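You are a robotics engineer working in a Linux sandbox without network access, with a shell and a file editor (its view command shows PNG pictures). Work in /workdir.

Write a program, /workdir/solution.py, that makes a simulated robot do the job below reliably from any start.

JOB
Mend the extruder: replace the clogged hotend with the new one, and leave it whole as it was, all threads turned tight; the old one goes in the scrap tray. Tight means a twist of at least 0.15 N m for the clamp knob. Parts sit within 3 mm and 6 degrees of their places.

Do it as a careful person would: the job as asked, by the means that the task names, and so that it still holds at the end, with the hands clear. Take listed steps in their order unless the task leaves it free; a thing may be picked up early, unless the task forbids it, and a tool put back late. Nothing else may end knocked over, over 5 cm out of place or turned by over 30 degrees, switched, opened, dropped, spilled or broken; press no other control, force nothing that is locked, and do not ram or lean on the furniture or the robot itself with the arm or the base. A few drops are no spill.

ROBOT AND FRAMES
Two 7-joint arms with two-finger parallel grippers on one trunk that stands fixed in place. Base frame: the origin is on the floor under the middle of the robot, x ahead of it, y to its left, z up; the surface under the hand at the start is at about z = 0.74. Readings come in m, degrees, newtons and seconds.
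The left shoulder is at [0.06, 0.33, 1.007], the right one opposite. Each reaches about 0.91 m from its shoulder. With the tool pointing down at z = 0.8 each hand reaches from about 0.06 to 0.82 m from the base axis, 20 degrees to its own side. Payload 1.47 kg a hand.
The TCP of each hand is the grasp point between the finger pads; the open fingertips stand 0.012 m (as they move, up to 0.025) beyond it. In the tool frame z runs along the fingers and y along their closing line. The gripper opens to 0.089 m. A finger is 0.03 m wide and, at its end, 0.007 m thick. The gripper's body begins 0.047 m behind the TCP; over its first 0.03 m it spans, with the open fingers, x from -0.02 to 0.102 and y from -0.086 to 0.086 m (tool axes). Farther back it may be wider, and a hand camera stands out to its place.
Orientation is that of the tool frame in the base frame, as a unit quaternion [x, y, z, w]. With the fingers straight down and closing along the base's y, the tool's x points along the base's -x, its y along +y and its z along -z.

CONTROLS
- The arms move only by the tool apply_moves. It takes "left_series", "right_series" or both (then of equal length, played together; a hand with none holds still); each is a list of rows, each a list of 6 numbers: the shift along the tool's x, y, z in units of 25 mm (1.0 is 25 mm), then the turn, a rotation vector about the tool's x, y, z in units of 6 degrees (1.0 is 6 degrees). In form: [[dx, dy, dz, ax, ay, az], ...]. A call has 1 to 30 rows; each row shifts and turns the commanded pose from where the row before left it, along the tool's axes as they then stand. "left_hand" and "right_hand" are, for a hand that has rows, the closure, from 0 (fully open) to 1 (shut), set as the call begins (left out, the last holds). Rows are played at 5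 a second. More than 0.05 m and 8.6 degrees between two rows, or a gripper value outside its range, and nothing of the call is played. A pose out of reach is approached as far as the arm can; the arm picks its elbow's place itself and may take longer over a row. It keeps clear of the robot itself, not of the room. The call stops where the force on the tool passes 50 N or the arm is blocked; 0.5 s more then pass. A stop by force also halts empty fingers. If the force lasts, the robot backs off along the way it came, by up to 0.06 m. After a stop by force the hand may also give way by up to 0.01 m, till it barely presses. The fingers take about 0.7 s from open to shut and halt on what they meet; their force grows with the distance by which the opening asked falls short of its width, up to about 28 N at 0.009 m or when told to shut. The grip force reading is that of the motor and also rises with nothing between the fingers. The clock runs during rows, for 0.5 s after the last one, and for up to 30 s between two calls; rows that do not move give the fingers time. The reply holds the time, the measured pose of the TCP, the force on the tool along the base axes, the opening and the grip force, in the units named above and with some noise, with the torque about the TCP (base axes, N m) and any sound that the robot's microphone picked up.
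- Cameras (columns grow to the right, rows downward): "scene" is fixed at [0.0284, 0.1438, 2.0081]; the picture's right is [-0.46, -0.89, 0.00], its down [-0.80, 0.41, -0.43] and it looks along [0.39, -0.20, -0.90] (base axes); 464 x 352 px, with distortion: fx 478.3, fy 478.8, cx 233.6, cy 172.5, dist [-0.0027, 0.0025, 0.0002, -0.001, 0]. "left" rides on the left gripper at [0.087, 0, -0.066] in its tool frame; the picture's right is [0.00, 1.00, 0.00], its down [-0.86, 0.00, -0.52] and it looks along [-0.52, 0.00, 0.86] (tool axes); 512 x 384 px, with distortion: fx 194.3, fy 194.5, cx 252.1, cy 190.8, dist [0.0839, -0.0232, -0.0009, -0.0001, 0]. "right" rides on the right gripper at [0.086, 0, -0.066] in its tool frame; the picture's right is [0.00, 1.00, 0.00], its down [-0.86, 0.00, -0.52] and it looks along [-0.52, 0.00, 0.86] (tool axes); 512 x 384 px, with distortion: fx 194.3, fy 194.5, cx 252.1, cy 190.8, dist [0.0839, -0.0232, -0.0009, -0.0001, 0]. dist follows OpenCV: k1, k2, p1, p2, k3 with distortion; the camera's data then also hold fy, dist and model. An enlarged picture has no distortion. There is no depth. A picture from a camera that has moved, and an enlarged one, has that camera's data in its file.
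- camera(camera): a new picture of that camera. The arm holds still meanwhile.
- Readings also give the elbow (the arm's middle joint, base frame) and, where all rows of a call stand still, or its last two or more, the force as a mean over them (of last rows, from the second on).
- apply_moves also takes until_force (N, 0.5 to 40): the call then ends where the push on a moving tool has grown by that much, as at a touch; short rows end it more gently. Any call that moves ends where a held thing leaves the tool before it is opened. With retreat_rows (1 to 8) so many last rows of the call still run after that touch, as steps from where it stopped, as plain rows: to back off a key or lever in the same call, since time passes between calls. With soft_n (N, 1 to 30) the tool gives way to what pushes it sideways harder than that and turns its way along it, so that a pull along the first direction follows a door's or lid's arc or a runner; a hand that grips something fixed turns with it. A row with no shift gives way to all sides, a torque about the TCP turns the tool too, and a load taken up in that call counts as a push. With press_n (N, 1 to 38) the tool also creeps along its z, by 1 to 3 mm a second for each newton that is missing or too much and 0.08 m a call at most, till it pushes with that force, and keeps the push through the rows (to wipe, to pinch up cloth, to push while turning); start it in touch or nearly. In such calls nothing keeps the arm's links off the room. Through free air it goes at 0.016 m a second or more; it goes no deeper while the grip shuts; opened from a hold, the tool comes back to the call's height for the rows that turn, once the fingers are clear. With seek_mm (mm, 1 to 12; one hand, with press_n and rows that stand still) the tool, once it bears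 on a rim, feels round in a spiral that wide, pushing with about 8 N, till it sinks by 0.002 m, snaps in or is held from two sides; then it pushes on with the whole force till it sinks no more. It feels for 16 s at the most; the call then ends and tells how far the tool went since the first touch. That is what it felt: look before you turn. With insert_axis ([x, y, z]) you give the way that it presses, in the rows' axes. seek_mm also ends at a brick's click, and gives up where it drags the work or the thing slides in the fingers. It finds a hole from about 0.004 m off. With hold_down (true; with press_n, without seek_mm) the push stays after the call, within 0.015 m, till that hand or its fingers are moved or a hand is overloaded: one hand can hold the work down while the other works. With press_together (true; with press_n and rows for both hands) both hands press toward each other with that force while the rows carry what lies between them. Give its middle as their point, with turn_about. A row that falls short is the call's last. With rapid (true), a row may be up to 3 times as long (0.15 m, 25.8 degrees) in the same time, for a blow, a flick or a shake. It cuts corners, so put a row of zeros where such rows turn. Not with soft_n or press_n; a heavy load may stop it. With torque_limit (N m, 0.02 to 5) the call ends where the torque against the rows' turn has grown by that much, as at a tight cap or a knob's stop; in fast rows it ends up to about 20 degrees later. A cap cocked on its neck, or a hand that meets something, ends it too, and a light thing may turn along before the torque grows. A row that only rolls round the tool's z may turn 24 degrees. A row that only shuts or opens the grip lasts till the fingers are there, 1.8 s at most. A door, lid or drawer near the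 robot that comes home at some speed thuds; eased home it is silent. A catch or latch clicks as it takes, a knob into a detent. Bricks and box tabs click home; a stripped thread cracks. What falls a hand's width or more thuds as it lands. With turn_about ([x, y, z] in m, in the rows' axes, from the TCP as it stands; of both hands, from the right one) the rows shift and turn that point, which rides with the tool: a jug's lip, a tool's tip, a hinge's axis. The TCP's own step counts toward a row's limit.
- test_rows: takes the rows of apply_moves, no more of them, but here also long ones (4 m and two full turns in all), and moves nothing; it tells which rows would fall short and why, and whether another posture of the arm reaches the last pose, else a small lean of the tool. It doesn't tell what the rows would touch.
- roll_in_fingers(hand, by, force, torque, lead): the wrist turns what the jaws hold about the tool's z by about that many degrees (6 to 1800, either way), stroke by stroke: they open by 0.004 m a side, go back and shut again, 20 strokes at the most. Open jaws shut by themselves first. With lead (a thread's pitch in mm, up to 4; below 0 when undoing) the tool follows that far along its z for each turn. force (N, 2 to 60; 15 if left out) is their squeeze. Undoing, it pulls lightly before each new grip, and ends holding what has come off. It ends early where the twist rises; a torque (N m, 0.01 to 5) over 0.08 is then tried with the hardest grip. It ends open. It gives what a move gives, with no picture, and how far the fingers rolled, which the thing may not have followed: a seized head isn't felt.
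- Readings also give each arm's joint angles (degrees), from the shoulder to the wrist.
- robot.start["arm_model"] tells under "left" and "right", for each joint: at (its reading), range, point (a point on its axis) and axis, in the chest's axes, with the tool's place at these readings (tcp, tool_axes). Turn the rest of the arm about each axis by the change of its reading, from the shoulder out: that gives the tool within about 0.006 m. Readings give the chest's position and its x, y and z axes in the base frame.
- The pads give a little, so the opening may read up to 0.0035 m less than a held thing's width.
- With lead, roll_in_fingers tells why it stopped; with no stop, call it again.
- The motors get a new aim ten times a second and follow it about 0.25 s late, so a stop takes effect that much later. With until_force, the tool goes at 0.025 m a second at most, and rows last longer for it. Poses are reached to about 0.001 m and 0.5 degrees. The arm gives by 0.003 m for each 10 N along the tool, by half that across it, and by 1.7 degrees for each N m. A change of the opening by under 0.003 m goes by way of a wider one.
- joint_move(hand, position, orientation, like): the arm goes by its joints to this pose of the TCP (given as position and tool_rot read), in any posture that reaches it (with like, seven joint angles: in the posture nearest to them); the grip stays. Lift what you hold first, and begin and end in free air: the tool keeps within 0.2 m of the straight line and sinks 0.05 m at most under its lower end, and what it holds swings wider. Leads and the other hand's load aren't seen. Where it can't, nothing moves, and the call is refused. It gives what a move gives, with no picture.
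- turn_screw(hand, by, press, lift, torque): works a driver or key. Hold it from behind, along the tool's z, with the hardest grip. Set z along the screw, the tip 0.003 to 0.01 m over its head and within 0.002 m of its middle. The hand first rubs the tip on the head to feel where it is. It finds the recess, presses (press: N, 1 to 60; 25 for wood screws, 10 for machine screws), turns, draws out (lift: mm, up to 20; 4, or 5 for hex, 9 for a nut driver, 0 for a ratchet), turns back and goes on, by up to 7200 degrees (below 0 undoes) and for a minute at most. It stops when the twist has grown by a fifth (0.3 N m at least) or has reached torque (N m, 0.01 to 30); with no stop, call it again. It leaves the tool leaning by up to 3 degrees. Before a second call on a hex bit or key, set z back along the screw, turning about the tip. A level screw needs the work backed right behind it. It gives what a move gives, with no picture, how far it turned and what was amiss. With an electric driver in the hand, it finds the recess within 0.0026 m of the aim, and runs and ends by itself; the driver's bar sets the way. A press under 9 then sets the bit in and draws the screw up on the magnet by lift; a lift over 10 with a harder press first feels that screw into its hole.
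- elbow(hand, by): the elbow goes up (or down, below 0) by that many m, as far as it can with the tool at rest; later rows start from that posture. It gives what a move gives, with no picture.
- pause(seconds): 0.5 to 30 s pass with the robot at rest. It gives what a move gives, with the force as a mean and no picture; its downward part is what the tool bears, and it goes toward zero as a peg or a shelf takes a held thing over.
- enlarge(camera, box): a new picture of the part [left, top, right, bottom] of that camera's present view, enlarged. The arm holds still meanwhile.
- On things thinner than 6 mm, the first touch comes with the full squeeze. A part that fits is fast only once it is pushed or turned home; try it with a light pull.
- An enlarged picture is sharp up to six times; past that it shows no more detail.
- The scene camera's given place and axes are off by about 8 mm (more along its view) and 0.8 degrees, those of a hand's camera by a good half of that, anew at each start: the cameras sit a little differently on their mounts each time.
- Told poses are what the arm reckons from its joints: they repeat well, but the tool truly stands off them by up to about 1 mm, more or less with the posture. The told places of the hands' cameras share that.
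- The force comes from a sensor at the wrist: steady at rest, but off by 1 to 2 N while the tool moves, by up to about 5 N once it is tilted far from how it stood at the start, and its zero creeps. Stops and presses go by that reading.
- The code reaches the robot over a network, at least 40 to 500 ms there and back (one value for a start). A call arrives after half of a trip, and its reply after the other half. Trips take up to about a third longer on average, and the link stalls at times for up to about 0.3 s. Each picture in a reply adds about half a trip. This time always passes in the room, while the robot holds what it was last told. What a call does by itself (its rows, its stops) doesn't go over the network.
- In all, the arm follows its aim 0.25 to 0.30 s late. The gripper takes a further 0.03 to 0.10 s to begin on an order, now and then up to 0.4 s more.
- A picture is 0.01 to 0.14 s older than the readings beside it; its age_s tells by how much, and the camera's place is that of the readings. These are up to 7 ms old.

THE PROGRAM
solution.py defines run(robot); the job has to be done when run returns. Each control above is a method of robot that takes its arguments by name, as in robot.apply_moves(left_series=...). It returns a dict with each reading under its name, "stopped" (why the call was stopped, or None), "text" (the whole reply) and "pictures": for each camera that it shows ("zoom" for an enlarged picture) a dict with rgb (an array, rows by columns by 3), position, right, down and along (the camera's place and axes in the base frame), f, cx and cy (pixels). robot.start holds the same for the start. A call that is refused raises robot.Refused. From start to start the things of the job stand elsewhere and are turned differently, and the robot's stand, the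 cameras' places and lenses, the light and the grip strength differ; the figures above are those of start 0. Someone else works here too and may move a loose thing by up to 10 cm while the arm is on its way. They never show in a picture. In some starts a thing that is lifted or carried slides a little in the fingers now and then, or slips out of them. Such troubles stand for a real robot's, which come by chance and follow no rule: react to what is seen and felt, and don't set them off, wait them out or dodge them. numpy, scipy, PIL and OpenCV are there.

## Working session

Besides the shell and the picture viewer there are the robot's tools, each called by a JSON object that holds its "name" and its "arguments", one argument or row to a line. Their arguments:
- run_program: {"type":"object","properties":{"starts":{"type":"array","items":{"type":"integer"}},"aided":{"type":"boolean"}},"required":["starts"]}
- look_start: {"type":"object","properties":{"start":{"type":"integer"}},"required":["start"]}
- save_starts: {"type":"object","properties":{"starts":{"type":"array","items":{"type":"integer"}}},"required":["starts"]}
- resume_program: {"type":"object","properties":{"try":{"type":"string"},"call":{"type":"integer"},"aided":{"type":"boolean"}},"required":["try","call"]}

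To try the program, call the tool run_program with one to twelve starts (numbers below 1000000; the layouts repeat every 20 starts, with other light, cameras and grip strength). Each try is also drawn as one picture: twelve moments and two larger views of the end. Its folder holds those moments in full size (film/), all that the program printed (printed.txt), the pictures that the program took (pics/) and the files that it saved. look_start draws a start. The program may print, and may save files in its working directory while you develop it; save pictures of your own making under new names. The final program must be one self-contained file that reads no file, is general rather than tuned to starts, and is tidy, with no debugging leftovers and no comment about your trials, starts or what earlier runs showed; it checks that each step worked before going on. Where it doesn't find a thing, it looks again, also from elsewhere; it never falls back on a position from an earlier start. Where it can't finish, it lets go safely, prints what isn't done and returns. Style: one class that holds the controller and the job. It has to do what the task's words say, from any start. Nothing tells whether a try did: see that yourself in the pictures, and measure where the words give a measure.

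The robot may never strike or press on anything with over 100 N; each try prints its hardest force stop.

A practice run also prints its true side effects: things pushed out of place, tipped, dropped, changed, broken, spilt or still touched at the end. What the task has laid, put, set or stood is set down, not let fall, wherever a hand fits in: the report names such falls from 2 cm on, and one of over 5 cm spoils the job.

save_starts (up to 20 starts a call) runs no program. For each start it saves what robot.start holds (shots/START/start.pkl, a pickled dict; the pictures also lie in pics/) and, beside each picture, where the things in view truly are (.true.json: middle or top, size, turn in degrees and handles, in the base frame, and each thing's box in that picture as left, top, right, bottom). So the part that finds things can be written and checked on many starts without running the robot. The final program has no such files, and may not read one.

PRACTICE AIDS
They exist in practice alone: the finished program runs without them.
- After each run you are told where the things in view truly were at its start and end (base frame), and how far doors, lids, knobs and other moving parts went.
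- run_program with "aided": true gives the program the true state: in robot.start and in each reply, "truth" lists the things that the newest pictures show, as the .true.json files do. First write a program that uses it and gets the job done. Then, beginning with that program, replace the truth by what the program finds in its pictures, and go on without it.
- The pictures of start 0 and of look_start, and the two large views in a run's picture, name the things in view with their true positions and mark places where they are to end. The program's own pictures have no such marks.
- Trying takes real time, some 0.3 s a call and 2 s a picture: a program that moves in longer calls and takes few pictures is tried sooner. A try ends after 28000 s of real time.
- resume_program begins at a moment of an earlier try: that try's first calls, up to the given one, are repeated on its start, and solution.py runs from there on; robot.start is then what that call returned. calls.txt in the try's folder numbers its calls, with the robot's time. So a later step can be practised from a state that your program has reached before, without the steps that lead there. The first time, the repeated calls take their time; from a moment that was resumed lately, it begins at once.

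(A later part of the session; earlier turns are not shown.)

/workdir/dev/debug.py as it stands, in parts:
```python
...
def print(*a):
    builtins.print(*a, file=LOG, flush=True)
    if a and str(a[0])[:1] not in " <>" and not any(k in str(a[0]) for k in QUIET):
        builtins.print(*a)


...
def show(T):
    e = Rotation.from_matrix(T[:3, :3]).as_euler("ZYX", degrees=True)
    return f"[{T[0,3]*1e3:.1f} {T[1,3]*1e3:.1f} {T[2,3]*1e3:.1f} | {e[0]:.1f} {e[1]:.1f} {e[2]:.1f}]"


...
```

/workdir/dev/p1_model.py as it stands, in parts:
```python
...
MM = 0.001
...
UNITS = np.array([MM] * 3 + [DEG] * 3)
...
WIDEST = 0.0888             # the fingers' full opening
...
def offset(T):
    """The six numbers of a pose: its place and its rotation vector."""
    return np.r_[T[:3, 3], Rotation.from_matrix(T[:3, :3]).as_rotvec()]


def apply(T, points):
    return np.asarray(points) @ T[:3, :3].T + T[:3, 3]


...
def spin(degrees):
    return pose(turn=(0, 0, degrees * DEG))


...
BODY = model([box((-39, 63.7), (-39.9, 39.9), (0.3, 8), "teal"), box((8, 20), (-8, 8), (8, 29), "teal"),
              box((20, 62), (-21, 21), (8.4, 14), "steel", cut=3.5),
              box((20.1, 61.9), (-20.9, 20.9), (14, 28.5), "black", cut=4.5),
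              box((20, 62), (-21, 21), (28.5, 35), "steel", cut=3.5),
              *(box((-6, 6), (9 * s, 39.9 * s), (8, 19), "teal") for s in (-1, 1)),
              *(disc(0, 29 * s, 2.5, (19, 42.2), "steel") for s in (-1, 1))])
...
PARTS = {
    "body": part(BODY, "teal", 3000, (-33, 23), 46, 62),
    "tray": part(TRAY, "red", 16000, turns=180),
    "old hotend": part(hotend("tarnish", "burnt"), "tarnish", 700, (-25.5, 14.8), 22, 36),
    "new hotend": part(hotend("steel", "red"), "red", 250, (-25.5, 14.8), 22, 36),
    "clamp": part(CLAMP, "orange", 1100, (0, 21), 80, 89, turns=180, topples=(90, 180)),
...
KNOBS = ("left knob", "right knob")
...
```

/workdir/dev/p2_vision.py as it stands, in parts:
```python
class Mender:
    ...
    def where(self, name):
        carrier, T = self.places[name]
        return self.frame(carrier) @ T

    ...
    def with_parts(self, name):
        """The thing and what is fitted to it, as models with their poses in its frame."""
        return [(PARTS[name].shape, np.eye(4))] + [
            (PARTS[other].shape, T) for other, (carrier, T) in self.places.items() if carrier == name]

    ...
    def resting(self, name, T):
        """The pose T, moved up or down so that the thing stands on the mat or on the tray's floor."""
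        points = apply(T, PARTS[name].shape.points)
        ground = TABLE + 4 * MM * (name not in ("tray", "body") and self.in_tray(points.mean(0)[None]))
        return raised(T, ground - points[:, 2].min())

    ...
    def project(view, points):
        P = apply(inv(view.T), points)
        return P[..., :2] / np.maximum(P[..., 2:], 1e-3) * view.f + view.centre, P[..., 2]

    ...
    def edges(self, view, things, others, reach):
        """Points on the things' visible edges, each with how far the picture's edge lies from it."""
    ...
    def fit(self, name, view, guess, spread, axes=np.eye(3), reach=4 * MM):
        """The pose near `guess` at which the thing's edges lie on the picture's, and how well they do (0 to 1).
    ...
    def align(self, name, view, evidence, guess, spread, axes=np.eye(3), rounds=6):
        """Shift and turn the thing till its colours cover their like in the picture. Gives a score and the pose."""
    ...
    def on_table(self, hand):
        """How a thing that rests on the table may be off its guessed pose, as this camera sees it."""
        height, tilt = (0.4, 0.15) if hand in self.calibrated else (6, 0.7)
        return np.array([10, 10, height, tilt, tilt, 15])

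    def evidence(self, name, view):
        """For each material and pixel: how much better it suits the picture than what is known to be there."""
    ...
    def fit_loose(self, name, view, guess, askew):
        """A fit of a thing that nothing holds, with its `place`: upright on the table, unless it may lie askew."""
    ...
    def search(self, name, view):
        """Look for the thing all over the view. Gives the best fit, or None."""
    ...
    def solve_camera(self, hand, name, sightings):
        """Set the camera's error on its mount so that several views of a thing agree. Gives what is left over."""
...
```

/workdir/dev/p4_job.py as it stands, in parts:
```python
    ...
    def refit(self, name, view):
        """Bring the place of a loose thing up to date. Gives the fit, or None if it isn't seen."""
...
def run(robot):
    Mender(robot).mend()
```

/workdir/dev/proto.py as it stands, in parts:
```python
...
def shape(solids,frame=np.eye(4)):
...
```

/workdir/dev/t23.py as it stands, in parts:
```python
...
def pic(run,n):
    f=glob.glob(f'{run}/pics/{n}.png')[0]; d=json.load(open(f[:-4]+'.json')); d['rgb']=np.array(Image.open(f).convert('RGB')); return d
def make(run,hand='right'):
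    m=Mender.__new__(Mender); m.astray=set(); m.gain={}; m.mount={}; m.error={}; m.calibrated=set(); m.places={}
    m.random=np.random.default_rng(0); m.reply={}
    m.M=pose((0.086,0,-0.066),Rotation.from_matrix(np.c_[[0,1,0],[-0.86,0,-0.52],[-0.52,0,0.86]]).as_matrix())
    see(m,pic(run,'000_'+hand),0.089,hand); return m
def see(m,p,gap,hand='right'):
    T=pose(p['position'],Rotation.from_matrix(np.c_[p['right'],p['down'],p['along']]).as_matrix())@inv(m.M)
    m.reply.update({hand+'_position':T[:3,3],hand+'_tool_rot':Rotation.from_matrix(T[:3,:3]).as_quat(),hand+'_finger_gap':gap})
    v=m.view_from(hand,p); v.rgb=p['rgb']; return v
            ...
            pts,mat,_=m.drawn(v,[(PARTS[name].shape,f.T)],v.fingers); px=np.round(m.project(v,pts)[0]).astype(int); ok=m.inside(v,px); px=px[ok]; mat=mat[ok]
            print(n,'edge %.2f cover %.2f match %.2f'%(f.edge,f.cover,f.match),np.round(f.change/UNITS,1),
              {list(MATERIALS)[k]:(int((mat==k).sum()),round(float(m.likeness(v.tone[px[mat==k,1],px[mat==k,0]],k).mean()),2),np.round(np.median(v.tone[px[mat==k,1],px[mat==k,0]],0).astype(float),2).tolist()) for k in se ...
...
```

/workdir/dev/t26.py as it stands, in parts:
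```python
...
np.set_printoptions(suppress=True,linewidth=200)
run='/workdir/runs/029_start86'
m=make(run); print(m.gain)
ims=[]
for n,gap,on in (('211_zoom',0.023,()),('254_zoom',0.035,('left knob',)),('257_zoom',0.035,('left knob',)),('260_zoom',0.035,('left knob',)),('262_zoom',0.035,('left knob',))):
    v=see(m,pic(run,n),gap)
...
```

{"name": "run_program", "arguments": {
  "starts": [78,86,99,100,101,102,103,104,105,106,107,108]
}}

```text
start 78: the program ran to its end; ended at 619 s after 260 calls; force stops 0; side effects: none; picture: runs/031_start78/film.png
truly, at the start (base frame, m): extruder body middle [0.693, -0.18, 0.761], turned -49.0 degrees; new hotend middle [0.709, -0.044, 0.751], turned 3.0 degrees; hotend clamp middle [0.683, -0.188, 0.765], turned -49.0 degrees; fan shroud middle [0.667, -0.203, 0.766], turned -49.0 degrees; clamp knob middle [0.664, -0.167, 0.787], turned -49.0 degrees; clamp knob middle [0.702, -0.21, 0.787], turned -49.0 degrees; clogged hotend middle [0.663, -0.206, 0.759], turned -49.0 degrees; scrap top [0.515, -0.19, 0.744], turned -19.0 degrees; plug-in relay middle [0.566, 0.175, 0.764], turned -90.0 degrees; blade fuse middle [0.566, 0.22, 0.759], turned -90.0 degrees; terminal plug middle [0.614, 0.194, 0.759], turned -90.0 degrees; blade fuse middle [0.566, 0.265, 0.759], turned -90.0 degrees; parts stand middle [0.59, 0.22, 0.748], turned -90.0 degrees; terminal plug middle [0.614, 0.246, 0.759], turned -90.0 degrees; scrap tray middle [0.515, -0.19, 0.754], turned -19.0 degrees; thumb nut middle [0.711, 0.19, 0.751], turned 90.0 degrees
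truly, at the end (base frame, m): extruder body middle [0.692, -0.18, 0.761], turned -48.0 degrees; new hotend middle [0.663, -0.206, 0.759], turned -49.0 degrees; hotend clamp middle [0.684, -0.187, 0.765], turned -48.0 degrees; fan shroud middle [0.667, -0.203, 0.766], turned -49.0 degrees; clamp knob middle [0.664, -0.166, 0.787], turned 132.0 degrees; clamp knob middle [0.702, -0.21, 0.787], turned -103.0 degrees; clogged hotend middle [0.513, -0.192, 0.755], turned -42.0 degrees; scrap top [0.515, -0.19, 0.744], turned -19.0 degrees; scrap tray middle [0.515, -0.19, 0.754], turned -19.0 degrees; leaflet middle [0.898, -0.265, 0.873], turned -84.0 degrees; blade fuse middle [0.566, 0.265, 0.759], turned -90.0 degrees; blade fuse middle [0.566, 0.22, 0.759], turned -90.0 degrees; plug-in relay middle [0.566, 0.175, 0.764], turned -90.0 degrees; terminal plug middle [0.614, 0.246, 0.759], turned -90.0 degrees; thumb nut middle [0.711, 0.19, 0.751], turned 90.0 degrees; terminal plug middle [0.614, 0.194, 0.759], turned -90.0 degrees
The left knob bears a twist of 0.22 N m.
The right knob bears a twist of 0.21 N m.
The extruder is mended, and the old hotend lies in the scrap tray.

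start 86: the program ran to its end; ended at 650 s after 275 calls; force stops 0; side effects: none; picture: runs/031_start86/film.png
truly, at the start (base frame, m): extruder body middle [0.469, -0.126, 0.761], turned -93.0 degrees; new hotend middle [0.48, 0.109, 0.751], turned 91.0 degrees; hotend clamp middle [0.457, -0.125, 0.765], turned -93.0 degrees; fan shroud middle [0.435, -0.124, 0.766], turned -93.0 degrees; clamp knob middle [0.458, -0.096, 0.787], turned -93.0 degrees; clamp knob middle [0.456, -0.154, 0.787], turned -93.0 degrees; clogged hotend middle [0.43, -0.124, 0.759], turned -93.0 degrees; scrap top [0.607, 0.03, 0.744], turned 91.0 degrees; scrap tray middle [0.607, 0.03, 0.754], turned 91.0 degrees; plug-in relay middle [0.516, 0.325, 0.764], turned -90.0 degrees
truly, at the end (base frame, m): extruder body middle [0.469, -0.126, 0.761], turned -92.0 degrees; new hotend middle [0.43, -0.125, 0.759], turned -92.0 degrees; hotend clamp middle [0.457, -0.126, 0.765], turned -92.0 degrees; fan shroud middle [0.436, -0.125, 0.766], turned -92.0 degrees; clamp knob middle [0.458, -0.097, 0.787], turned 161.0 degrees; clamp knob middle [0.456, -0.154, 0.787], turned -178.0 degrees; clogged hotend middle [0.606, 0.027, 0.755], turned -88.0 degrees; scrap top [0.607, 0.03, 0.744], turned 91.0 degrees; scrap tray middle [0.607, 0.03, 0.754], turned 91.0 degrees; blade fuse middle [0.516, 0.415, 0.759], turned -90.0 degrees; blade fuse middle [0.516, 0.37, 0.759], turned -90.0 degrees; plug-in relay middle [0.516, 0.325, 0.764], turned -90.0 degrees; terminal plug middle [0.564, 0.396, 0.759], turned -90.0 degrees; parts stand middle [0.54, 0.37, 0.748], turned -90.0 degrees; terminal plug middle [0.564, 0.344, 0.759], turned -90.0 degrees; leaflet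 middle [0.812, -0.075, 0.873], turned -94.0 degrees
The left knob bears a twist of 0.20 N m.
The right knob bears a twist of 0.21 N m.
The extruder is mended, and the old hotend lies in the scrap tray.

start 99: the program ran to its end; ended at 634 s after 272 calls; force stops 0; side effects: none; picture: runs/031_start99/film.png
truly, at the start (base frame, m): extruder body middle [0.603, -0.282, 0.761], turned -114.0 degrees; new hotend middle [0.522, -0.146, 0.751], turned -143.0 degrees; hotend clamp middle [0.591, -0.277, 0.765], turned -114.0 degrees; fan shroud middle [0.572, -0.268, 0.766], turned -114.0 degrees; clamp knob middle [0.603, -0.251, 0.787], turned -114.0 degrees; clamp knob middle [0.58, -0.304, 0.787], turned -114.0 degrees; clogged hotend middle [0.566, -0.266, 0.759], turned -114.0 degrees; scrap top [0.524, 0.014, 0.744], turned 97.0 degrees; scrap tray middle [0.524, 0.014, 0.754], turned 97.0 degrees; plug-in relay middle [0.516, 0.175, 0.764], turned -90.0 degrees; terminal plug middle [0.564, 0.194, 0.759], turned -90.0 degrees; blade fuse middle [0.516, 0.22, 0.759], turned -90.0 degrees; parts stand middle [0.54, 0.22, 0.748], turned -90.0 degrees; terminal plug middle [0.564, 0.246, 0.759], turned -90.0 degrees; blade fuse middle [0.516, 0.265, 0.759], turned -90.0 degrees; thumb nut middle [0.661, 0.19, 0.751], turned 90.0 degrees
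truly, at the end (base frame, m): extruder body middle [0.603, -0.282, 0.761], turned -114.0 degrees; new hotend middle [0.567, -0.265, 0.759], turned -115.0 degrees; hotend clamp middle [0.592, -0.277, 0.765], turned -114.0 degrees; fan shroud middle [0.572, -0.268, 0.766], turned -114.0 degrees; clamp knob middle [0.604, -0.25, 0.787], turned 140.0 degrees; clamp knob middle [0.58, -0.303, 0.787], turned 158.0 degrees; clogged hotend middle [0.523, 0.011, 0.755], turned -79.0 degrees; scrap top [0.524, 0.014, 0.744], turned 97.0 degrees; leaflet middle [0.803, -0.175, 0.873], turned -93.0 degrees; scrap tray middle [0.524, 0.014, 0.754], turned 97.0 degrees; blade fuse middle [0.516, 0.265, 0.759], turned -90.0 degrees; blade fuse middle [0.516, 0.22, 0.759], turned -90.0 degrees; terminal plug middle [0.564, 0.246, 0.759], turned -90.0 degrees; plug-in relay middle [0.516, 0.175, 0.764], turned -90.0 degrees; parts stand middle [0.54, 0.22, 0.748], turned -90.0 degrees; terminal plug middle [0.564, 0.194, 0.759], turned -90.0 degrees
The left knob bears a twist of 0.21 N m.
The right knob bears a twist of 0.20 N m.
The extruder is mended, and the old hotend lies in the scrap tray.

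start 100: the program ran to its end; ended at 622 s after 265 calls; force stops 0; side effects: none; picture: runs/031_start100/film.png
truly, at the start (base frame, m): extruder body middle [0.459, -0.135, 0.761], turned -122.0 degrees; new hotend middle [0.489, -0.011, 0.751], turned 155.0 degrees; hotend clamp middle [0.448, -0.129, 0.765], turned -122.0 degrees; fan shroud middle [0.43, -0.117, 0.766], turned -122.0 degrees; clamp knob middle [0.463, -0.104, 0.787], turned -122.0 degrees; clamp knob middle [0.433, -0.153, 0.787], turned -122.0 degrees; clogged hotend middle [0.425, -0.114, 0.759], turned -122.0 degrees; scrap top [0.525, 0.13, 0.744], turned -90.0 degrees; scrap tray middle [0.525, 0.13, 0.754], turned -90.0 degrees; plug-in relay middle [0.516, 0.275, 0.764], turned -90.0 degrees; terminal plug middle [0.564, 0.294, 0.759], turned -90.0 degrees; blade fuse middle [0.516, 0.32, 0.759], turned -90.0 degrees; parts stand middle [0.54, 0.32, 0.748], turned -90.0 degrees; terminal plug middle [0.564, 0.346, 0.759], turned -90.0 degrees; blade fuse middle [0.516, 0.365, 0.759], turned -90.0 degrees; thumb nut middle [0.661, 0.29, 0.751], turned 90.0 degrees
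truly, at the end (base frame, m): extruder body middle [0.458, -0.136, 0.761], turned -121.0 degrees; new hotend middle [0.424, -0.116, 0.759], turned -121.0 degrees; hotend clamp middle [0.448, -0.13, 0.765], turned -121.0 degrees; fan shroud middle [0.43, -0.118, 0.766], turned -121.0 degrees; clamp knob middle [0.463, -0.105, 0.787], turned -180.0 degrees; clamp knob middle [0.432, -0.154, 0.787], turned -174.0 degrees; clogged hotend middle [0.521, 0.134, 0.755], turned -147.0 degrees; scrap top [0.525, 0.13, 0.744], turned -90.0 degrees; scrap tray middle [0.525, 0.13, 0.754], turned -90.0 degrees; blade fuse middle [0.516, 0.365, 0.759], turned -90.0 degrees; blade fuse middle [0.516, 0.32, 0.759], turned -90.0 degrees; plug-in relay middle [0.516, 0.275, 0.764], turned -90.0 degrees; terminal plug middle [0.564, 0.346, 0.759], turned -90.0 degrees; parts stand middle [0.54, 0.32, 0.748], turned -90.0 degrees; leaflet middle [0.78, -0.218, 0.873], turned -87.0 degrees; terminal plug middle [0.564, 0.294, 0.759], turned -90.0 degrees
The left knob is not where it was expected.
The left knob bears a twist of 0.21 N m.
The right knob bears a twist of 0.22 N m.
The extruder is mended, and the old hotend lies in the scrap tray.

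start 101: the program ran to its end; ended at 556 s after 252 calls; force stops 0; side effects: none; picture: runs/031_start101/film.png
truly, at the start (base frame, m): extruder body middle [0.633, -0.284, 0.761], turned -160.0 degrees; new hotend middle [0.562, -0.152, 0.751], turned -151.0 degrees; hotend clamp middle [0.629, -0.272, 0.765], turned -160.0 degrees; fan shroud middle [0.622, -0.252, 0.766], turned -160.0 degrees; clamp knob middle [0.656, -0.262, 0.787], turned -160.0 degrees; clamp knob middle [0.602, -0.282, 0.787], turned -160.0 degrees; clogged hotend middle [0.62, -0.247, 0.759], turned -160.0 degrees; scrap top [0.575, 0.03, 0.744], turned -90.0 degrees; scrap tray middle [0.575, 0.03, 0.754], turned -90.0 degrees; plug-in relay middle [0.566, 0.175, 0.764], turned -90.0 degrees; blade fuse middle [0.566, 0.22, 0.759], turned -90.0 degrees; terminal plug middle [0.614, 0.194, 0.759], turned -90.0 degrees; blade fuse middle [0.566, 0.265, 0.759], turned -90.0 degrees; parts stand middle [0.59, 0.22, 0.748], turned -90.0 degrees
truly, at the end (base frame, m): extruder body middle [0.633, -0.284, 0.761], turned -159.0 degrees; new hotend middle [0.619, -0.248, 0.759], turned -159.0 degrees; hotend clamp middle [0.629, -0.273, 0.765], turned -159.0 degrees; fan shroud middle [0.621, -0.252, 0.766], turned -160.0 degrees; clamp knob middle [0.656, -0.262, 0.787], turned 144.0 degrees; clamp knob middle [0.602, -0.283, 0.787], turned 119.0 degrees; clogged hotend middle [0.578, 0.025, 0.755], turned -155.0 degrees; scrap top [0.575, 0.03, 0.744], turned -90.0 degrees; leaflet middle [0.887, -0.151, 0.873], turned -84.0 degrees; scrap tray middle [0.575, 0.03, 0.754], turned -90.0 degrees; blade fuse middle [0.566, 0.265, 0.759], turned -90.0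 degrees; blade fuse middle [0.566, 0.22, 0.759], turned -90.0 degrees; stepper driver middle [0.568, 0.622, 0.756], turned -96.0 degrees; terminal plug middle [0.614, 0.246, 0.759], turned -90.0 degrees; plug-in relay middle [0.566, 0.175, 0.764], turned -90.0 degrees; parts stand middle [0.59, 0.22, 0.748], turned -90.0 degrees
The left knob bears a twist of 0.20 N m.
The right knob bears a twist of 0.21 N m.
The extruder is mended, and the old hotend lies in the scrap tray.

start 102: the program ran to its end; ended at 587 s after 264 calls; force stops 0; side effects: none; picture: runs/031_start102/film.png
truly, at the start (base frame, m): extruder body middle [0.656, -0.17, 0.761], turned -97.0 degrees; new hotend middle [0.633, -0.023, 0.751], turned 54.0 degrees; hotend clamp middle [0.644, -0.169, 0.765], turned -97.0 degrees; fan shroud middle [0.623, -0.166, 0.766], turned -97.0 degrees; clamp knob middle [0.648, -0.14, 0.787], turned -97.0 degrees; clamp knob middle [0.641, -0.198, 0.787], turned -97.0 degrees; clogged hotend middle [0.617, -0.166, 0.759], turned -97.0 degrees; scrap top [0.575, 0.13, 0.744], turned -90.0 degrees; scrap tray middle [0.575, 0.13, 0.754], turned -90.0 degrees; plug-in relay middle [0.566, 0.275, 0.764], turned -90.0 degrees; blade fuse middle [0.566, 0.32, 0.759], turned -90.0 degrees; terminal plug middle [0.614, 0.294, 0.759], turned -90.0 degrees; parts stand middle [0.59, 0.32, 0.748], turned -90.0 degrees; blade fuse middle [0.566, 0.365, 0.759], turned -90.0 degrees; terminal plug middle [0.614, 0.346, 0.759], turned -90.0 degrees; thumb nut middle [0.711, 0.29, 0.751], turned 90.0 degrees
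truly, at the end (base frame, m): extruder body middle [0.656, -0.17, 0.761], turned -97.0 degrees; new hotend middle [0.617, -0.165, 0.759], turned -97.0 degrees; hotend clamp middle [0.644, -0.168, 0.765], turned -97.0 degrees; fan shroud middle [0.623, -0.166, 0.766], turned -97.0 degrees; clamp knob middle [0.648, -0.139, 0.787], turned 135.0 degrees; clamp knob middle [0.64, -0.197, 0.787], turned -154.0 degrees; clogged hotend middle [0.569, 0.131, 0.755], turned -49.0 degrees; scrap top [0.575, 0.13, 0.744], turned -90.0 degrees; leaflet middle [0.877, -0.054, 0.873], turned -77.0 degrees; scrap tray middle [0.575, 0.13, 0.754], turned -90.0 degrees; blade fuse middle [0.566, 0.365, 0.759], turned -90.0 degrees; blade fuse middle [0.566, 0.32, 0.759], turned -90.0 degrees; plug-in relay middle [0.566, 0.275, 0.764], turned -90.0 degrees; terminal plug middle [0.614, 0.346, 0.759], turned -90.0 degrees; parts stand middle [0.59, 0.32, 0.748], turned -90.0 degrees; terminal plug middle [0.614, 0.294, 0.759], turned -90.0 degrees
The left knob bears a twist of 0.20 N m.
The right knob bears a twist of 0.21 N m.
The extruder is mended, and the old hotend lies in the scrap tray.

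start 103: the program ran to its end; ended at 596 s after 257 calls; force stops 0; side effects: none; picture: runs/031_start103/film.png
truly, at the start (base frame, m): extruder body middle [0.559, -0.193, 0.761], turned -153.0 degrees; new hotend middle [0.467, -0.035, 0.751], turned -97.0 degrees; hotend clamp middle [0.553, -0.182, 0.765], turned -153.0 degrees; fan shroud middle [0.543, -0.163, 0.766], turned -153.0 degrees; clamp knob middle [0.579, -0.169, 0.787], turned -153.0 degrees; clamp knob middle [0.528, -0.195, 0.787], turned -153.0 degrees; clogged hotend middle [0.541, -0.158, 0.759], turned -153.0 degrees; scrap top [0.44, 0.083, 0.744], turned -57.0 degrees; scrap tray middle [0.44, 0.083, 0.754], turned -57.0 degrees; plug-in relay middle [0.516, 0.325, 0.764], turned -90.0 degrees; leaflet middle [0.82, -0.099, 0.873], turned -97.0 degrees
truly, at the end (base frame, m): extruder body middle [0.559, -0.193, 0.761], turned -153.0 degrees; new hotend middle [0.54, -0.158, 0.759], turned -153.0 degrees; hotend clamp middle [0.553, -0.183, 0.765], turned -151.0 degrees; fan shroud middle [0.543, -0.164, 0.766], turned -152.0 degrees; clamp knob middle [0.579, -0.169, 0.787], turned 147.0 degrees; clamp knob middle [0.528, -0.196, 0.787], turned 135.0 degrees; clogged hotend middle [0.433, 0.085, 0.755], turned -117.0 degrees; scrap top [0.44, 0.083, 0.744], turned -57.0 degrees; leaflet middle [0.82, -0.099, 0.873], turned -97.0 degrees; scrap tray middle [0.44, 0.083, 0.754], turned -57.0 degrees; blade fuse middle [0.516, 0.415, 0.759], turned -90.0 degrees; blade fuse middle [0.516, 0.37, 0.759], turned -90.0 degrees; plug-in relay middle [0.516, 0.325, 0.764], turned -90.0 degrees; terminal plug middle [0.564, 0.396, 0.759], turned -90.0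 degrees; parts stand middle [0.54, 0.37, 0.748], turned -90.0 degrees; terminal plug middle [0.564, 0.344, 0.759], turned -90.0 degrees
The left knob bears a twist of 0.20 N m.
The right knob bears a twist of 0.21 N m.
The extruder is mended, and the old hotend lies in the scrap tray.

start 104: the program ran to its end; ended at 661 s after 281 calls; force stops 0; side effects: none; picture: runs/031_start104/film.png
truly, at the start (base frame, m): extruder body middle [0.628, -0.088, 0.761], turned -19.0 degrees; new hotend middle [0.415, -0.01, 0.751], turned 65.0 degrees; hotend clamp middle [0.624, -0.1, 0.765], turned -19.0 degrees; fan shroud middle [0.617, -0.12, 0.766], turned -19.0 degrees; clamp knob middle [0.596, -0.09, 0.787], turned -19.0 degrees; clamp knob middle [0.651, -0.109, 0.787], turned -19.0 degrees; clogged hotend middle [0.615, -0.126, 0.759], turned -19.0 degrees; scrap top [0.525, 0.18, 0.744], turned -90.0 degrees; scrap tray middle [0.525, 0.18, 0.754], turned -90.0 degrees; plug-in relay middle [0.516, 0.325, 0.764], turned -90.0 degrees; terminal plug middle [0.564, 0.344, 0.759], turned -90.0 degrees; blade fuse middle [0.516, 0.37, 0.759], turned -90.0 degrees; parts stand middle [0.54, 0.37, 0.748], turned -90.0 degrees; blade fuse middle [0.516, 0.415, 0.759], turned -90.0 degrees; terminal plug middle [0.564, 0.396, 0.759], turned -90.0 degrees; thumb nut middle [0.661, 0.34, 0.751], turned 90.0 degrees
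truly, at the end (base frame, m): extruder body middle [0.627, -0.089, 0.761], turned -19.0 degrees; new hotend middle [0.614, -0.126, 0.759], turned -19.0 degrees; hotend clamp middle [0.622, -0.101, 0.765], turned -18.0 degrees; fan shroud middle [0.616, -0.122, 0.766], turned -20.0 degrees; clamp knob middle [0.596, -0.091, 0.787], turned 137.0 degrees; clamp knob middle [0.65, -0.11, 0.787], turned -78.0 degrees; clogged hotend middle [0.519, 0.189, 0.755], turned -160.0 degrees; scrap top [0.525, 0.18, 0.744], turned -90.0 degrees; leaflet middle [0.86, -0.064, 0.873], turned -90.0 degrees; blade fuse middle [0.516, 0.415, 0.759], turned -90.0 degrees; blade fuse middle [0.516, 0.37, 0.759], turned -90.0 degrees; plug-in relay middle [0.516, 0.325, 0.764], turned -90.0 degrees; scrap tray middle [0.525, 0.18, 0.754], turned -90.0 degrees; terminal plug middle [0.564, 0.396, 0.759], turned -90.0 degrees; parts stand middle [0.54, 0.37, 0.748], turned -90.0 degrees; terminal plug middle [0.564, 0.344, 0.759], turned -90.0 degrees
The left knob bears a twist of 0.20 N m.
The right knob bears a twist of 0.21 N m.
The extruder is mended, and the old hotend lies in the scrap tray.

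start 105: the program ran to its end; ended at 686 s after 287 calls; force stops 0; side effects: none; picture: runs/031_start105/film.png
truly, at the start (base frame, m): extruder body middle [0.532, -0.161, 0.761], turned -127.0 degrees; new hotend middle [0.576, 0.057, 0.751], turned -29.0 degrees; hotend clamp middle [0.522, -0.154, 0.765], turned -127.0 degrees; fan shroud middle [0.504, -0.141, 0.766], turned -127.0 degrees; clamp knob middle [0.539, -0.131, 0.787], turned -127.0 degrees; clamp knob middle [0.504, -0.177, 0.787], turned -127.0 degrees; clogged hotend middle [0.5, -0.137, 0.759], turned -127.0 degrees; scrap top [0.525, 0.18, 0.744], turned -90.0 degrees; scrap tray middle [0.525, 0.18, 0.754], turned -90.0 degrees; plug-in relay middle [0.516, 0.325, 0.764], turned -90.0 degrees; terminal plug middle [0.564, 0.344, 0.759], turned -90.0 degrees; blade fuse middle [0.516, 0.37, 0.759], turned -90.0 degrees; parts stand middle [0.54, 0.37, 0.748], turned -90.0 degrees; terminal plug middle [0.564, 0.396, 0.759], turned -90.0 degrees; blade fuse middle [0.516, 0.415, 0.759], turned -90.0 degrees; leaflet middle [0.821, -0.118, 0.873], turned -103.0 degrees
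truly, at the end (base frame, m): extruder body middle [0.531, -0.163, 0.761], turned -127.0 degrees; new hotend middle [0.5, -0.138, 0.759], turned -127.0 degrees; hotend clamp middle [0.521, -0.156, 0.765], turned -127.0 degrees; fan shroud middle [0.503, -0.143, 0.766], turned -127.0 degrees; clamp knob middle [0.539, -0.132, 0.787], turned 123.0 degrees; clamp knob middle [0.503, -0.178, 0.787], turned -125.0 degrees; clogged hotend middle [0.527, 0.188, 0.755], turned -152.0 degrees; scrap top [0.525, 0.18, 0.744], turned -90.0 degrees; leaflet middle [0.821, -0.118, 0.873], turned -103.0 degrees; blade fuse middle [0.516, 0.415, 0.759], turned -90.0 degrees; blade fuse middle [0.516, 0.37, 0.759], turned -90.0 degrees; plug-in relay middle [0.516, 0.325, 0.764], turned -90.0 degrees; scrap tray middle [0.525, 0.18, 0.754], turned -90.0 degrees; terminal plug middle [0.564, 0.396, 0.759], turned -90.0 degrees; parts stand middle [0.54, 0.37, 0.748], turned -90.0 degrees; terminal plug middle [0.564, 0.344, 0.759], turned -90.0 degrees
The body is not where it was expected.
The new hotend has slid in the fingers.
The left knob bears a twist of 0.22 N m.
The body is not where it was expected.
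The right knob bears a twist of 0.20 N m.
The extruder is mended, and the old hotend lies in the scrap tray.

start 106: the program ran to its end; ended at 618 s after 267 calls; force stops 0; side effects: none; picture: runs/031_start106/film.png
truly, at the start (base frame, m): extruder body middle [0.469, -0.126, 0.761], turned -93.0 degrees; new hotend middle [0.48, 0.108, 0.751], turned 91.0 degrees; hotend clamp middle [0.457, -0.125, 0.765], turned -93.0 degrees; fan shroud middle [0.435, -0.124, 0.766], turned -93.0 degrees; clamp knob middle [0.458, -0.096, 0.787], turned -93.0 degrees; clamp knob middle [0.456, -0.154, 0.787], turned -93.0 degrees; clogged hotend middle [0.43, -0.124, 0.759], turned -93.0 degrees; scrap top [0.607, 0.03, 0.744], turned 91.0 degrees; plug-in relay middle [0.516, 0.325, 0.764], turned -90.0 degrees; scrap tray middle [0.607, 0.03, 0.754], turned 91.0 degrees; terminal plug middle [0.564, 0.344, 0.759], turned -90.0 degrees; blade fuse middle [0.516, 0.37, 0.759], turned -90.0 degrees; parts stand middle [0.54, 0.37, 0.748], turned -90.0 degrees; terminal plug middle [0.564, 0.396, 0.759], turned -90.0 degrees; blade fuse middle [0.516, 0.415, 0.759], turned -90.0 degrees; thumb nut middle [0.661, 0.34, 0.751], turned 90.0 degrees
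truly, at the end (base frame, m): extruder body middle [0.469, -0.125, 0.761], turned -93.0 degrees; new hotend middle [0.43, -0.122, 0.759], turned -94.0 degrees; hotend clamp middle [0.457, -0.124, 0.765], turned -93.0 degrees; fan shroud middle [0.436, -0.123, 0.766], turned -93.0 degrees; clamp knob middle [0.459, -0.095, 0.787], turned 160.0 degrees; clamp knob middle [0.455, -0.153, 0.787], turned -146.0 degrees; clogged hotend middle [0.612, 0.029, 0.755], turned -90.0 degrees; scrap top [0.607, 0.03, 0.744], turned 91.0 degrees; scrap tray middle [0.607, 0.03, 0.754], turned 91.0 degrees; blade fuse middle [0.516, 0.415, 0.759], turned -90.0 degrees; blade fuse middle [0.516, 0.37, 0.759], turned -90.0 degrees; plug-in relay middle [0.516, 0.325, 0.764], turned -90.0 degrees; terminal plug middle [0.564, 0.396, 0.759], turned -90.0 degrees; parts stand middle [0.54, 0.37, 0.748], turned -90.0 degrees; terminal plug middle [0.564, 0.344, 0.759], turned -90.0 degrees; leaflet middle [0.812, -0.075, 0.873], turned -94.0 degrees
The left knob bears a twist of 0.21 N m.
The right knob bears a twist of 0.20 N m.
The extruder is mended, and the old hotend lies in the scrap tray.

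start 107: the program ran to its end; ended at 668 s after 291 calls; force stops 0; side effects: none; picture: runs/031_start107/film.png
truly, at the start (base frame, m): extruder body middle [0.623, -0.154, 0.761], turned -27.0 degrees; new hotend middle [0.666, 0.0, 0.751], turned 166.0 degrees; hotend clamp middle [0.618, -0.165, 0.765], turned -27.0 degrees; fan shroud middle [0.608, -0.185, 0.766], turned -27.0 degrees; clamp knob middle [0.592, -0.152, 0.787], turned -27.0 degrees; clamp knob middle [0.644, -0.178, 0.787], turned -27.0 degrees; clogged hotend middle [0.605, -0.19, 0.759], turned -27.0 degrees; scrap top [0.575, 0.18, 0.744], turned -90.0 degrees; scrap tray middle [0.575, 0.18, 0.754], turned -90.0 degrees
truly, at the end (base frame, m): extruder body middle [0.623, -0.154, 0.761], turned -26.0 degrees; new hotend middle [0.606, -0.19, 0.759], turned -26.0 degrees; hotend clamp middle [0.618, -0.166, 0.765], turned -27.0 degrees; fan shroud middle [0.608, -0.185, 0.766], turned -27.0 degrees; clamp knob middle [0.591, -0.153, 0.787], turned 133.0 degrees; clamp knob middle [0.643, -0.179, 0.787], turned -73.0 degrees; clogged hotend middle [0.573, 0.176, 0.755], turned -21.0 degrees; scrap top [0.575, 0.18, 0.744], turned -90.0 degrees; leaflet middle [0.811, -0.038, 0.873], turned -90.0 degrees; blade fuse middle [0.566, 0.415, 0.759], turned -90.0 degrees; blade fuse middle [0.566, 0.37, 0.759], turned -90.0 degrees; plug-in relay middle [0.566, 0.325, 0.764], turned -90.0 degrees; terminal plug middle [0.614, 0.396, 0.759], turned -90.0 degrees; parts stand middle [0.59, 0.37, 0.748], turned -90.0 degrees; terminal plug middle [0.614, 0.344, 0.759], turned -90.0 degrees; scrap tray middle [0.575, 0.18, 0.754], turned -90.0 degrees
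The left knob bears a twist of 0.20 N m.
The right knob bears a twist of 0.21 N m.
The extruder is mended, and the old hotend lies in the scrap tray.

start 108: the program ran to its end; ended at 656 s after 291 calls; force stops 0; side effects: none; picture: runs/031_start108/film.png
truly, at the start (base frame, m): extruder body middle [0.684, -0.086, 0.761], turned -109.0 degrees; new hotend middle [0.555, -0.057, 0.751], turned 130.0 degrees; hotend clamp middle [0.672, -0.082, 0.765], turned -109.0 degrees; fan shroud middle [0.652, -0.075, 0.766], turned -109.0 degrees; clamp knob middle [0.682, -0.054, 0.787], turned -109.0 degrees; clamp knob middle [0.663, -0.109, 0.787], turned -109.0 degrees; clogged hotend middle [0.647, -0.073, 0.759], turned -109.0 degrees; scrap top [0.622, 0.107, 0.744], turned 131.0 degrees; plug-in relay middle [0.566, 0.275, 0.764], turned -90.0 degrees; blade fuse middle [0.566, 0.32, 0.759], turned -90.0 degrees; terminal plug middle [0.614, 0.294, 0.759], turned -90.0 degrees; scrap tray middle [0.622, 0.107, 0.754], turned 131.0 degrees; blade fuse middle [0.566, 0.365, 0.759], turned -90.0 degrees; parts stand middle [0.59, 0.32, 0.748], turned -90.0 degrees; terminal plug middle [0.614, 0.346, 0.759], turned -90.0 degrees; thumb nut middle [0.711, 0.29, 0.751], turned 90.0 degrees
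truly, at the end (base frame, m): extruder body middle [0.685, -0.087, 0.761], turned -108.0 degrees; new hotend middle [0.647, -0.075, 0.759], turned -108.0 degrees; hotend clamp middle [0.673, -0.083, 0.765], turned -108.0 degrees; fan shroud middle [0.652, -0.076, 0.766], turned -108.0 degrees; clamp knob middle [0.682, -0.055, 0.787], turned 148.0 degrees; clamp knob middle [0.664, -0.11, 0.787], turned -177.0 degrees; clogged hotend middle [0.618, 0.106, 0.755], turned -74.0 degrees; scrap top [0.622, 0.107, 0.744], turned 131.0 degrees; scrap tray middle [0.622, 0.107, 0.754], turned 131.0 degrees; leaflet middle [0.883, -0.066, 0.873], turned -83.0 degrees; blade fuse middle [0.566, 0.365, 0.759], turned -90.0 degrees; blade fuse middle [0.566, 0.32, 0.759], turned -90.0 degrees; plug-in relay middle [0.566, 0.275, 0.764], turned -90.0 degrees; terminal plug middle [0.614, 0.294, 0.759], turned -90.0 degrees; thumb nut middle [0.711, 0.29, 0.751], turned 90.0 degrees; terminal plug middle [0.614, 0.346, 0.759], turned -90.0 degrees
The left knob bears a twist of 0.23 N m.
The right knob bears a twist of 0.21 N m.
The extruder is mended, and the old hotend lies in the scrap tray.
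```

```bash
cd /workdir && mkdir -p keep/dev031 && cp dev/p[1-4]_*.py keep/dev031/ && cp solution.py keep/v031final.py && python3 - <<'E'
import glob,os
from PIL import Image, ImageDraw
rows=[]
for r in ('031_start105','031_start100'):
    fs=sorted(glob.glob(f'/workdir/runs/{r}/pics/*.png'))
    ks=[i for i,f in enumerate(fs) if f.endswith('_right.png') and int(os.path.basename(f)[:3])>30]
    print(r,[os.path.basename(fs[k]) for k in ks])
    last=-9
    for k in ks:
        if k-last>4: rows.append(fs[k-2:k+3])
        last=k
W=Image.new('RGB',(340*5,255*len(rows)))
for j,row in enumerate(rows):
    for i,f in enumerate(row):
        im=Image.open(f).convert('RGB').resize((340,255)); ImageDraw.Draw(im).text((4,4),f.split('/')[-3]+' '+os.path.basename(f),fill=(255,255,0))
        W.paste(im,(340*i,255*j))
W.save('/workdir/dev/tmp.png')
E
```

```text
031_start105 ['115_right.png', '118_right.png', '273_right.png', '276_right.png']
031_start100 ['200_right.png']
```

View /workdir/dev/tmp.png

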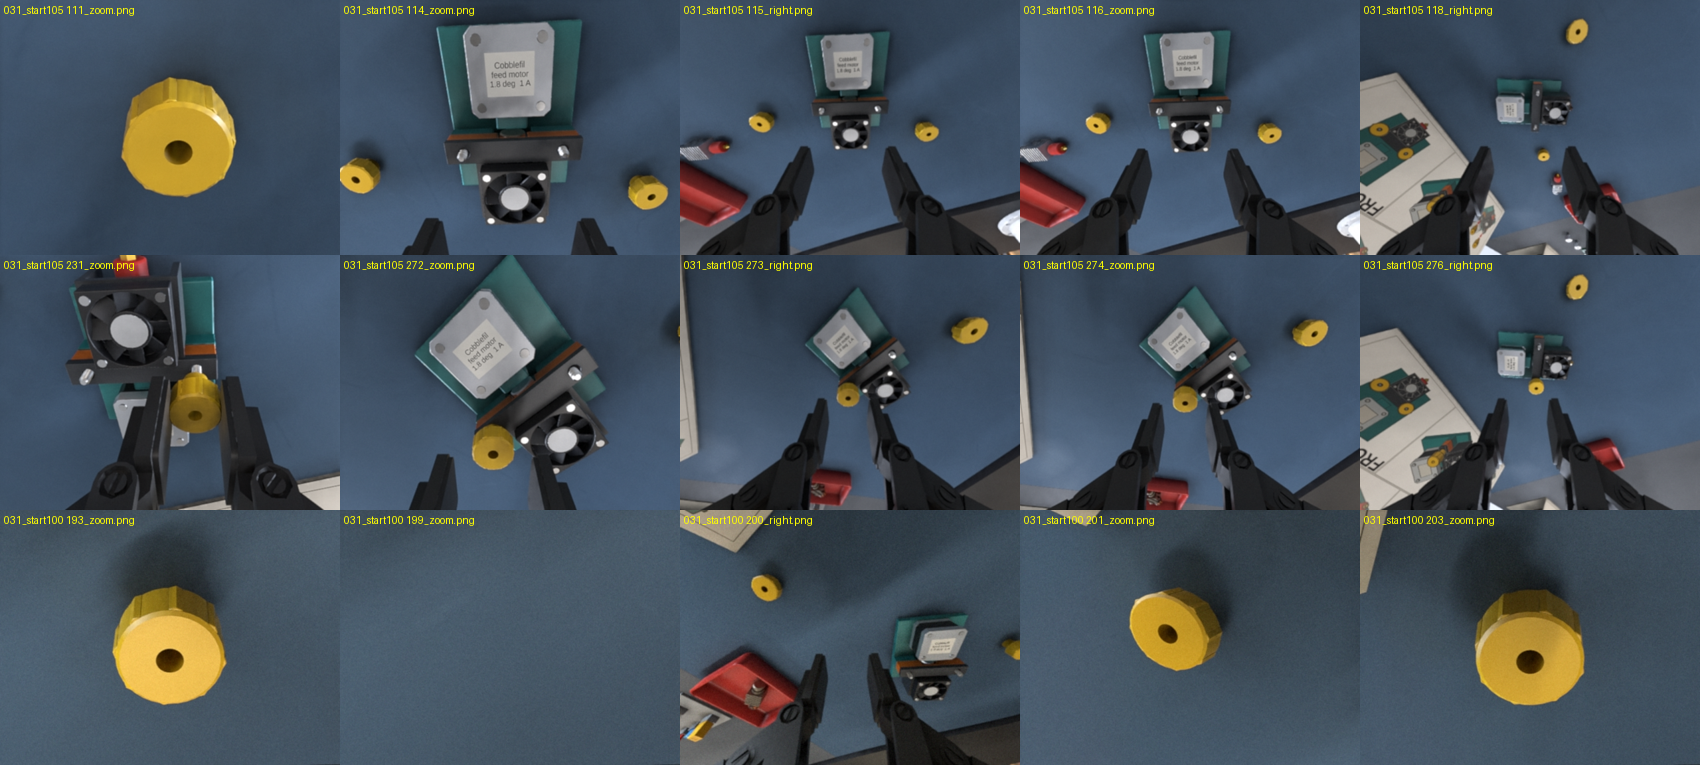

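```bash
cd /workdir/dev && cat > t28.py <<'E'
from t23 import *
np.set_printoptions(suppress=True,linewidth=200,precision=2)
ims=[]
def go(run,n,gap,on,c,yaw0):
    m=make(run); v=see(m,pic(run,n),gap); best=None
    for yaw in (yaw0-8,yaw0,yaw0+8):
        T=spin(yaw+90); T[:3,3]=np.array(c)-apply(T,PARTS['body'].shape.middle); m.places={'body':(None,T)}; T=m.resting('body',T)
        m.places={'body':(None,T),**{k:('body',PARTS[k].seat) for k in on}}
        A=m.align('body',v,m.evidence('body',v),T,np.array([8,8,6,.7,.7,8]))[1]
        for k in range(2):
            f=m.fit('body',v,A,np.array([8,8,6,1,1,8])); A=f.T
        if best is None or f.edge>best.edge: best=f
    f=best
    e=m.edges(v,[(BODY,f.T)],[(s,f.T@a) for s,a in m.with_parts('body')[1:]]+v.fingers,MM)
    near=abs(e.miss)<max(0.5*MM,e.pixel); strong=e.strength>0.3
    print(run[-8:],n,'gain',m.gain['right'],'edge %.2f cover %.2f match %.2f'%(f.edge,f.cover,f.match),'weak %.2f off %.2f'%((~strong).mean(),(strong&~near).mean()))
    im=cv2.resize(v.rgb[...,::-1],None,fx=1.5,fy=1.5,interpolation=cv2.INTER_CUBIC)
    for p,a,b in zip(m.project(v,e.points)[0],near,strong):
        cv2.circle(im,tuple(np.round((p+.5)*1.5-.5).astype(int)),2,(0,255,0) if a and b else (0,0,255) if b else (255,0,255),-1)
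    ims.append(im[:,100:670])
r='/workdir/runs/031_start105'; c=(0.532,-0.161,0.761)
go(r,'114_zoom',0.062,('old hotend','clamp','shroud'),c,-127)
go(r,'272_zoom',0.035,('new hotend','clamp','shroud','left knob'),c,-127)
go('/workdir/runs/029_start86','254_zoom',0.035,('new hotend','clamp','shroud','left knob'),(0.469,-0.126,0.761),-95)
cv2.imwrite('tmp.png',np.hstack(ims))
E
export OMP_NUM_THREADS=1 OPENBLAS_NUM_THREADS=1; python3 t28.py
```

```text
start105 114_zoom gain [1.04 1.07 1.11] edge 0.78 cover 0.71 match 0.78 weak 0.18 off 0.04
start105 272_zoom gain [1.04 1.07 1.11] edge 0.60 cover 0.66 match 0.60 weak 0.32 off 0.07
_start86 254_zoom gain [1.19 1.26 1.38] edge 0.63 cover 0.63 match 0.63 weak 0.24 off 0.14
```

View /workdir/dev/tmp.png

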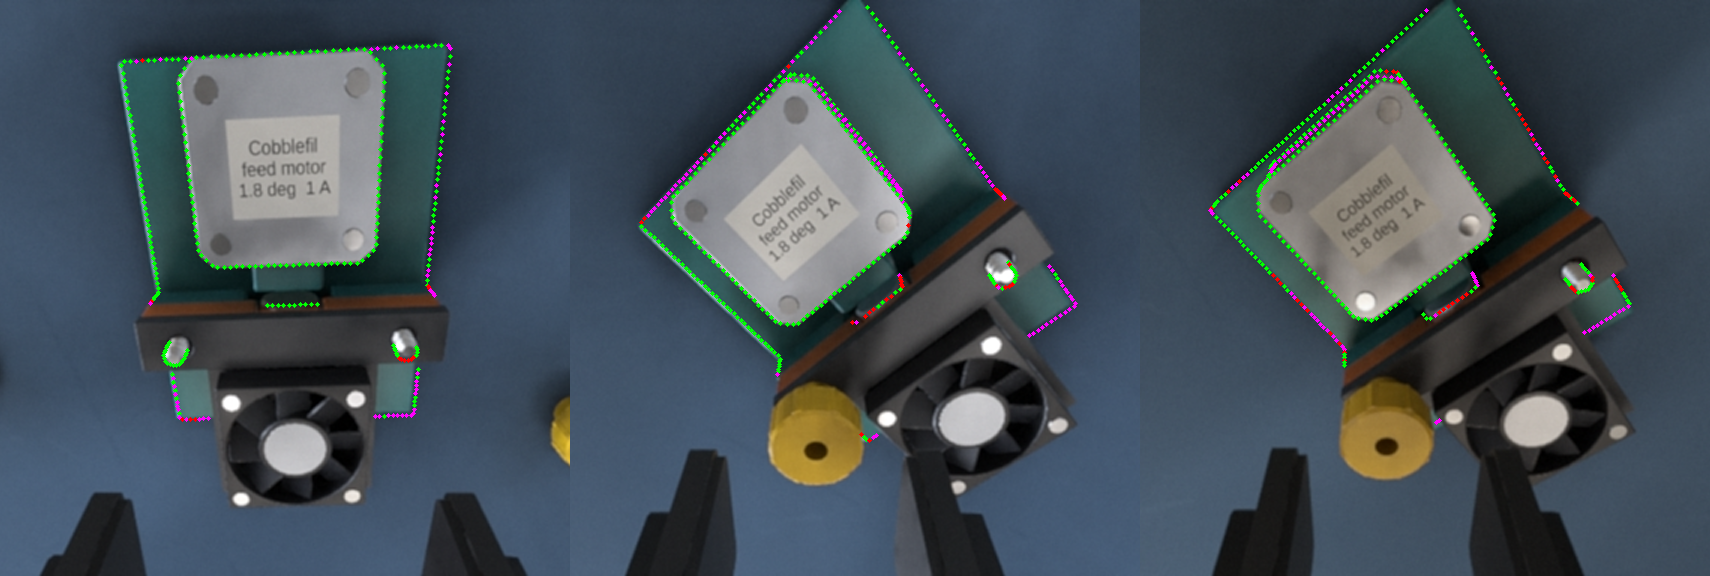

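```bash
cd /workdir/dev && ls ../runs/031_start105/pics | grep png | head -32 | tr '\n' ' '; cat > t29.py <<'E'
from t23 import *
np.set_printoptions(suppress=True,linewidth=200,precision=2)
def calibrated(run,c,yaw):
    fs=[os.path.basename(f)[:-4] for f in sorted(glob.glob(run+'/pics/*.png'))]
    ks=[fs[i] for i in range(len(fs)-1) if fs[i].endswith('zoom') and fs[i+1].endswith('right') and 7<int(fs[i][:3])<40][-4:]
    m=make(run)
    T=spin(yaw+90); T[:3,3]=np.array(c)-apply(T,PARTS['body'].shape.middle); m.places={'body':(None,T)}; T=m.resting('body',T)
    m.places={'body':(None,T),**{k:('body',PARTS[k].seat) for k in ('old hotend','clamp','shroud',*KNOBS)}}
    S=[]
    for k in ks:
        v=see(m,pic(run,k),WIDEST); f=m.refit('body',v); S.append((v,m.fit('body',v,f.T,m.on_table('right'))))
    r=m.solve_camera('right','body',S); print(ks,[round(f.edge,2) for _,f in S],round(r*1000,2))
    for v,_ in S: v.T=v.told@m.error['right']
    S=[(v,m.fit('body',v,m.where('body'),np.array([3,3,3,.5,.5,1]))) for v,_ in S]
    r=m.solve_camera('right','body',S); print([round(f.edge,2) for _,f in S],round(r*1000,2),offset(m.error['right'])/UNITS,show(m.where('body')))
    m.calibrated.add('right'); return m
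if __name__=='__main__':
    r='/workdir/runs/031_start105'
    m=calibrated(r,(0.532,-0.161,0.761),-127); T0=m.where('body')
    for n,gap,on in (('114_zoom',0.062,('old hotend','clamp','shroud')),('119_zoom',0.062,('old hotend','clamp','shroud')),('121_zoom',0.062,('old hotend','clamp','shroud')),('272_zoom',0.035,('new hotend','clamp','shroud','left knob'))):
        if not glob.glob(f'{r}/pics/{n}.png'): continue
        v=see(m,pic(r,n),gap)
        m.places={'body':(None,T0),**{k:('body',PARTS[k].seat) for k in on}}
        f=m.fit_loose('body',v,T0,False); print(n,'direct %.2f %.2f'%(f.edge,f.cover),show(f.T))
        ev=m.evidence('body',v); A=T0
        for s in (1,2,4): A=m.align('body',v,ev,A,np.array([20,20,.4,.15,.15,15])/s)[1]
        g=m.fit_loose('body',v,A,False); print('   aligned',show(A),'%.2f %.2f'%(g.edge,g.cover),show(g.T))
        h=m.fit('body',v,g.T,np.array([8,8,6,1,1,8])); h=m.fit('body',v,h.T,np.array([8,8,6,1,1,8])); print('   free %.2f'%h.edge,show(h.T))
        s=m.search('body',v); print('   search',s and ('%.2f'%s.edge,show(s.T)))
E
export OMP_NUM_THREADS=1 OPENBLAS_NUM_THREADS=1; python3 t29.py
```

```text
000_left.png 000_right.png 000_scene.png 001_right.png 002_zoom.png 003_left.png 004_zoom.png 005_left.png 006_zoom.png 013_zoom.png 014_right.png 017_zoom.png 018_right.png 020_zoom.png 021_right.png 024_zoom.png 025_right.png 028_zoom.png 061_zoom.png 066_zoom.png 068_zoom.png 101_zoom.png 111_zoom.png 114_zoom.png 115_right.png 116_zoom.png 118_right.png 119_zoom.png 122_zoom.png 127_zoom.png 132_zoom.png 134_zoom.png ['013_zoom', '017_zoom', '020_zoom', '024_zoom'] [np.float64(0.81), np.float64(0.76), np.float64(0.84), np.float64(0.8)] 0.34
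[np.float64(0.82), np.float64(0.69), np.float64(0.82), np.float64(0.79)] 0.25 [-1.08  3.88  3.1   0.69  0.17  0.  ] [520.9 -154.0 739.7 | -37.2 0.0 0.0]
114_zoom direct 0.53 0.71 [520.2 -155.0 740.0 | -32.1 0.0 -0.2]
   aligned [520.4 -155.2 739.8 | -31.8 -0.0 -0.0] 0.52 0.72 [520.2 -155.0 740.1 | -32.1 0.0 -0.2]
   free 0.76 [519.9 -155.8 741.3 | -31.7 -0.1 -2.3]
   search None
119_zoom direct 0.71 0.80 [519.9 -155.5 740.1 | -31.5 -0.1 -0.1]
   aligned [520.6 -155.6 739.7 | -33.3 -0.1 0.0] 0.69 0.80 [519.9 -155.5 740.1 | -31.5 -0.1 -0.1]
   free 0.76 [519.9 -156.3 739.7 | -31.5 -0.8 -2.0]
   search ('0.72', '[519.7 -155.4 740.2 | -31.5 0.0 0.0]')
272_zoom direct 0.53 0.64 [518.9 -155.6 740.2 | -33.4 -0.0 0.0]
   aligned [519.1 -155.8 739.8 | -33.5 -0.0 -0.0] 0.52 0.64 [518.9 -155.6 740.3 | -33.4 -0.0 0.0]
   free 0.59 [518.0 -156.7 741.1 | -33.6 0.3 -2.8]
   search None
```

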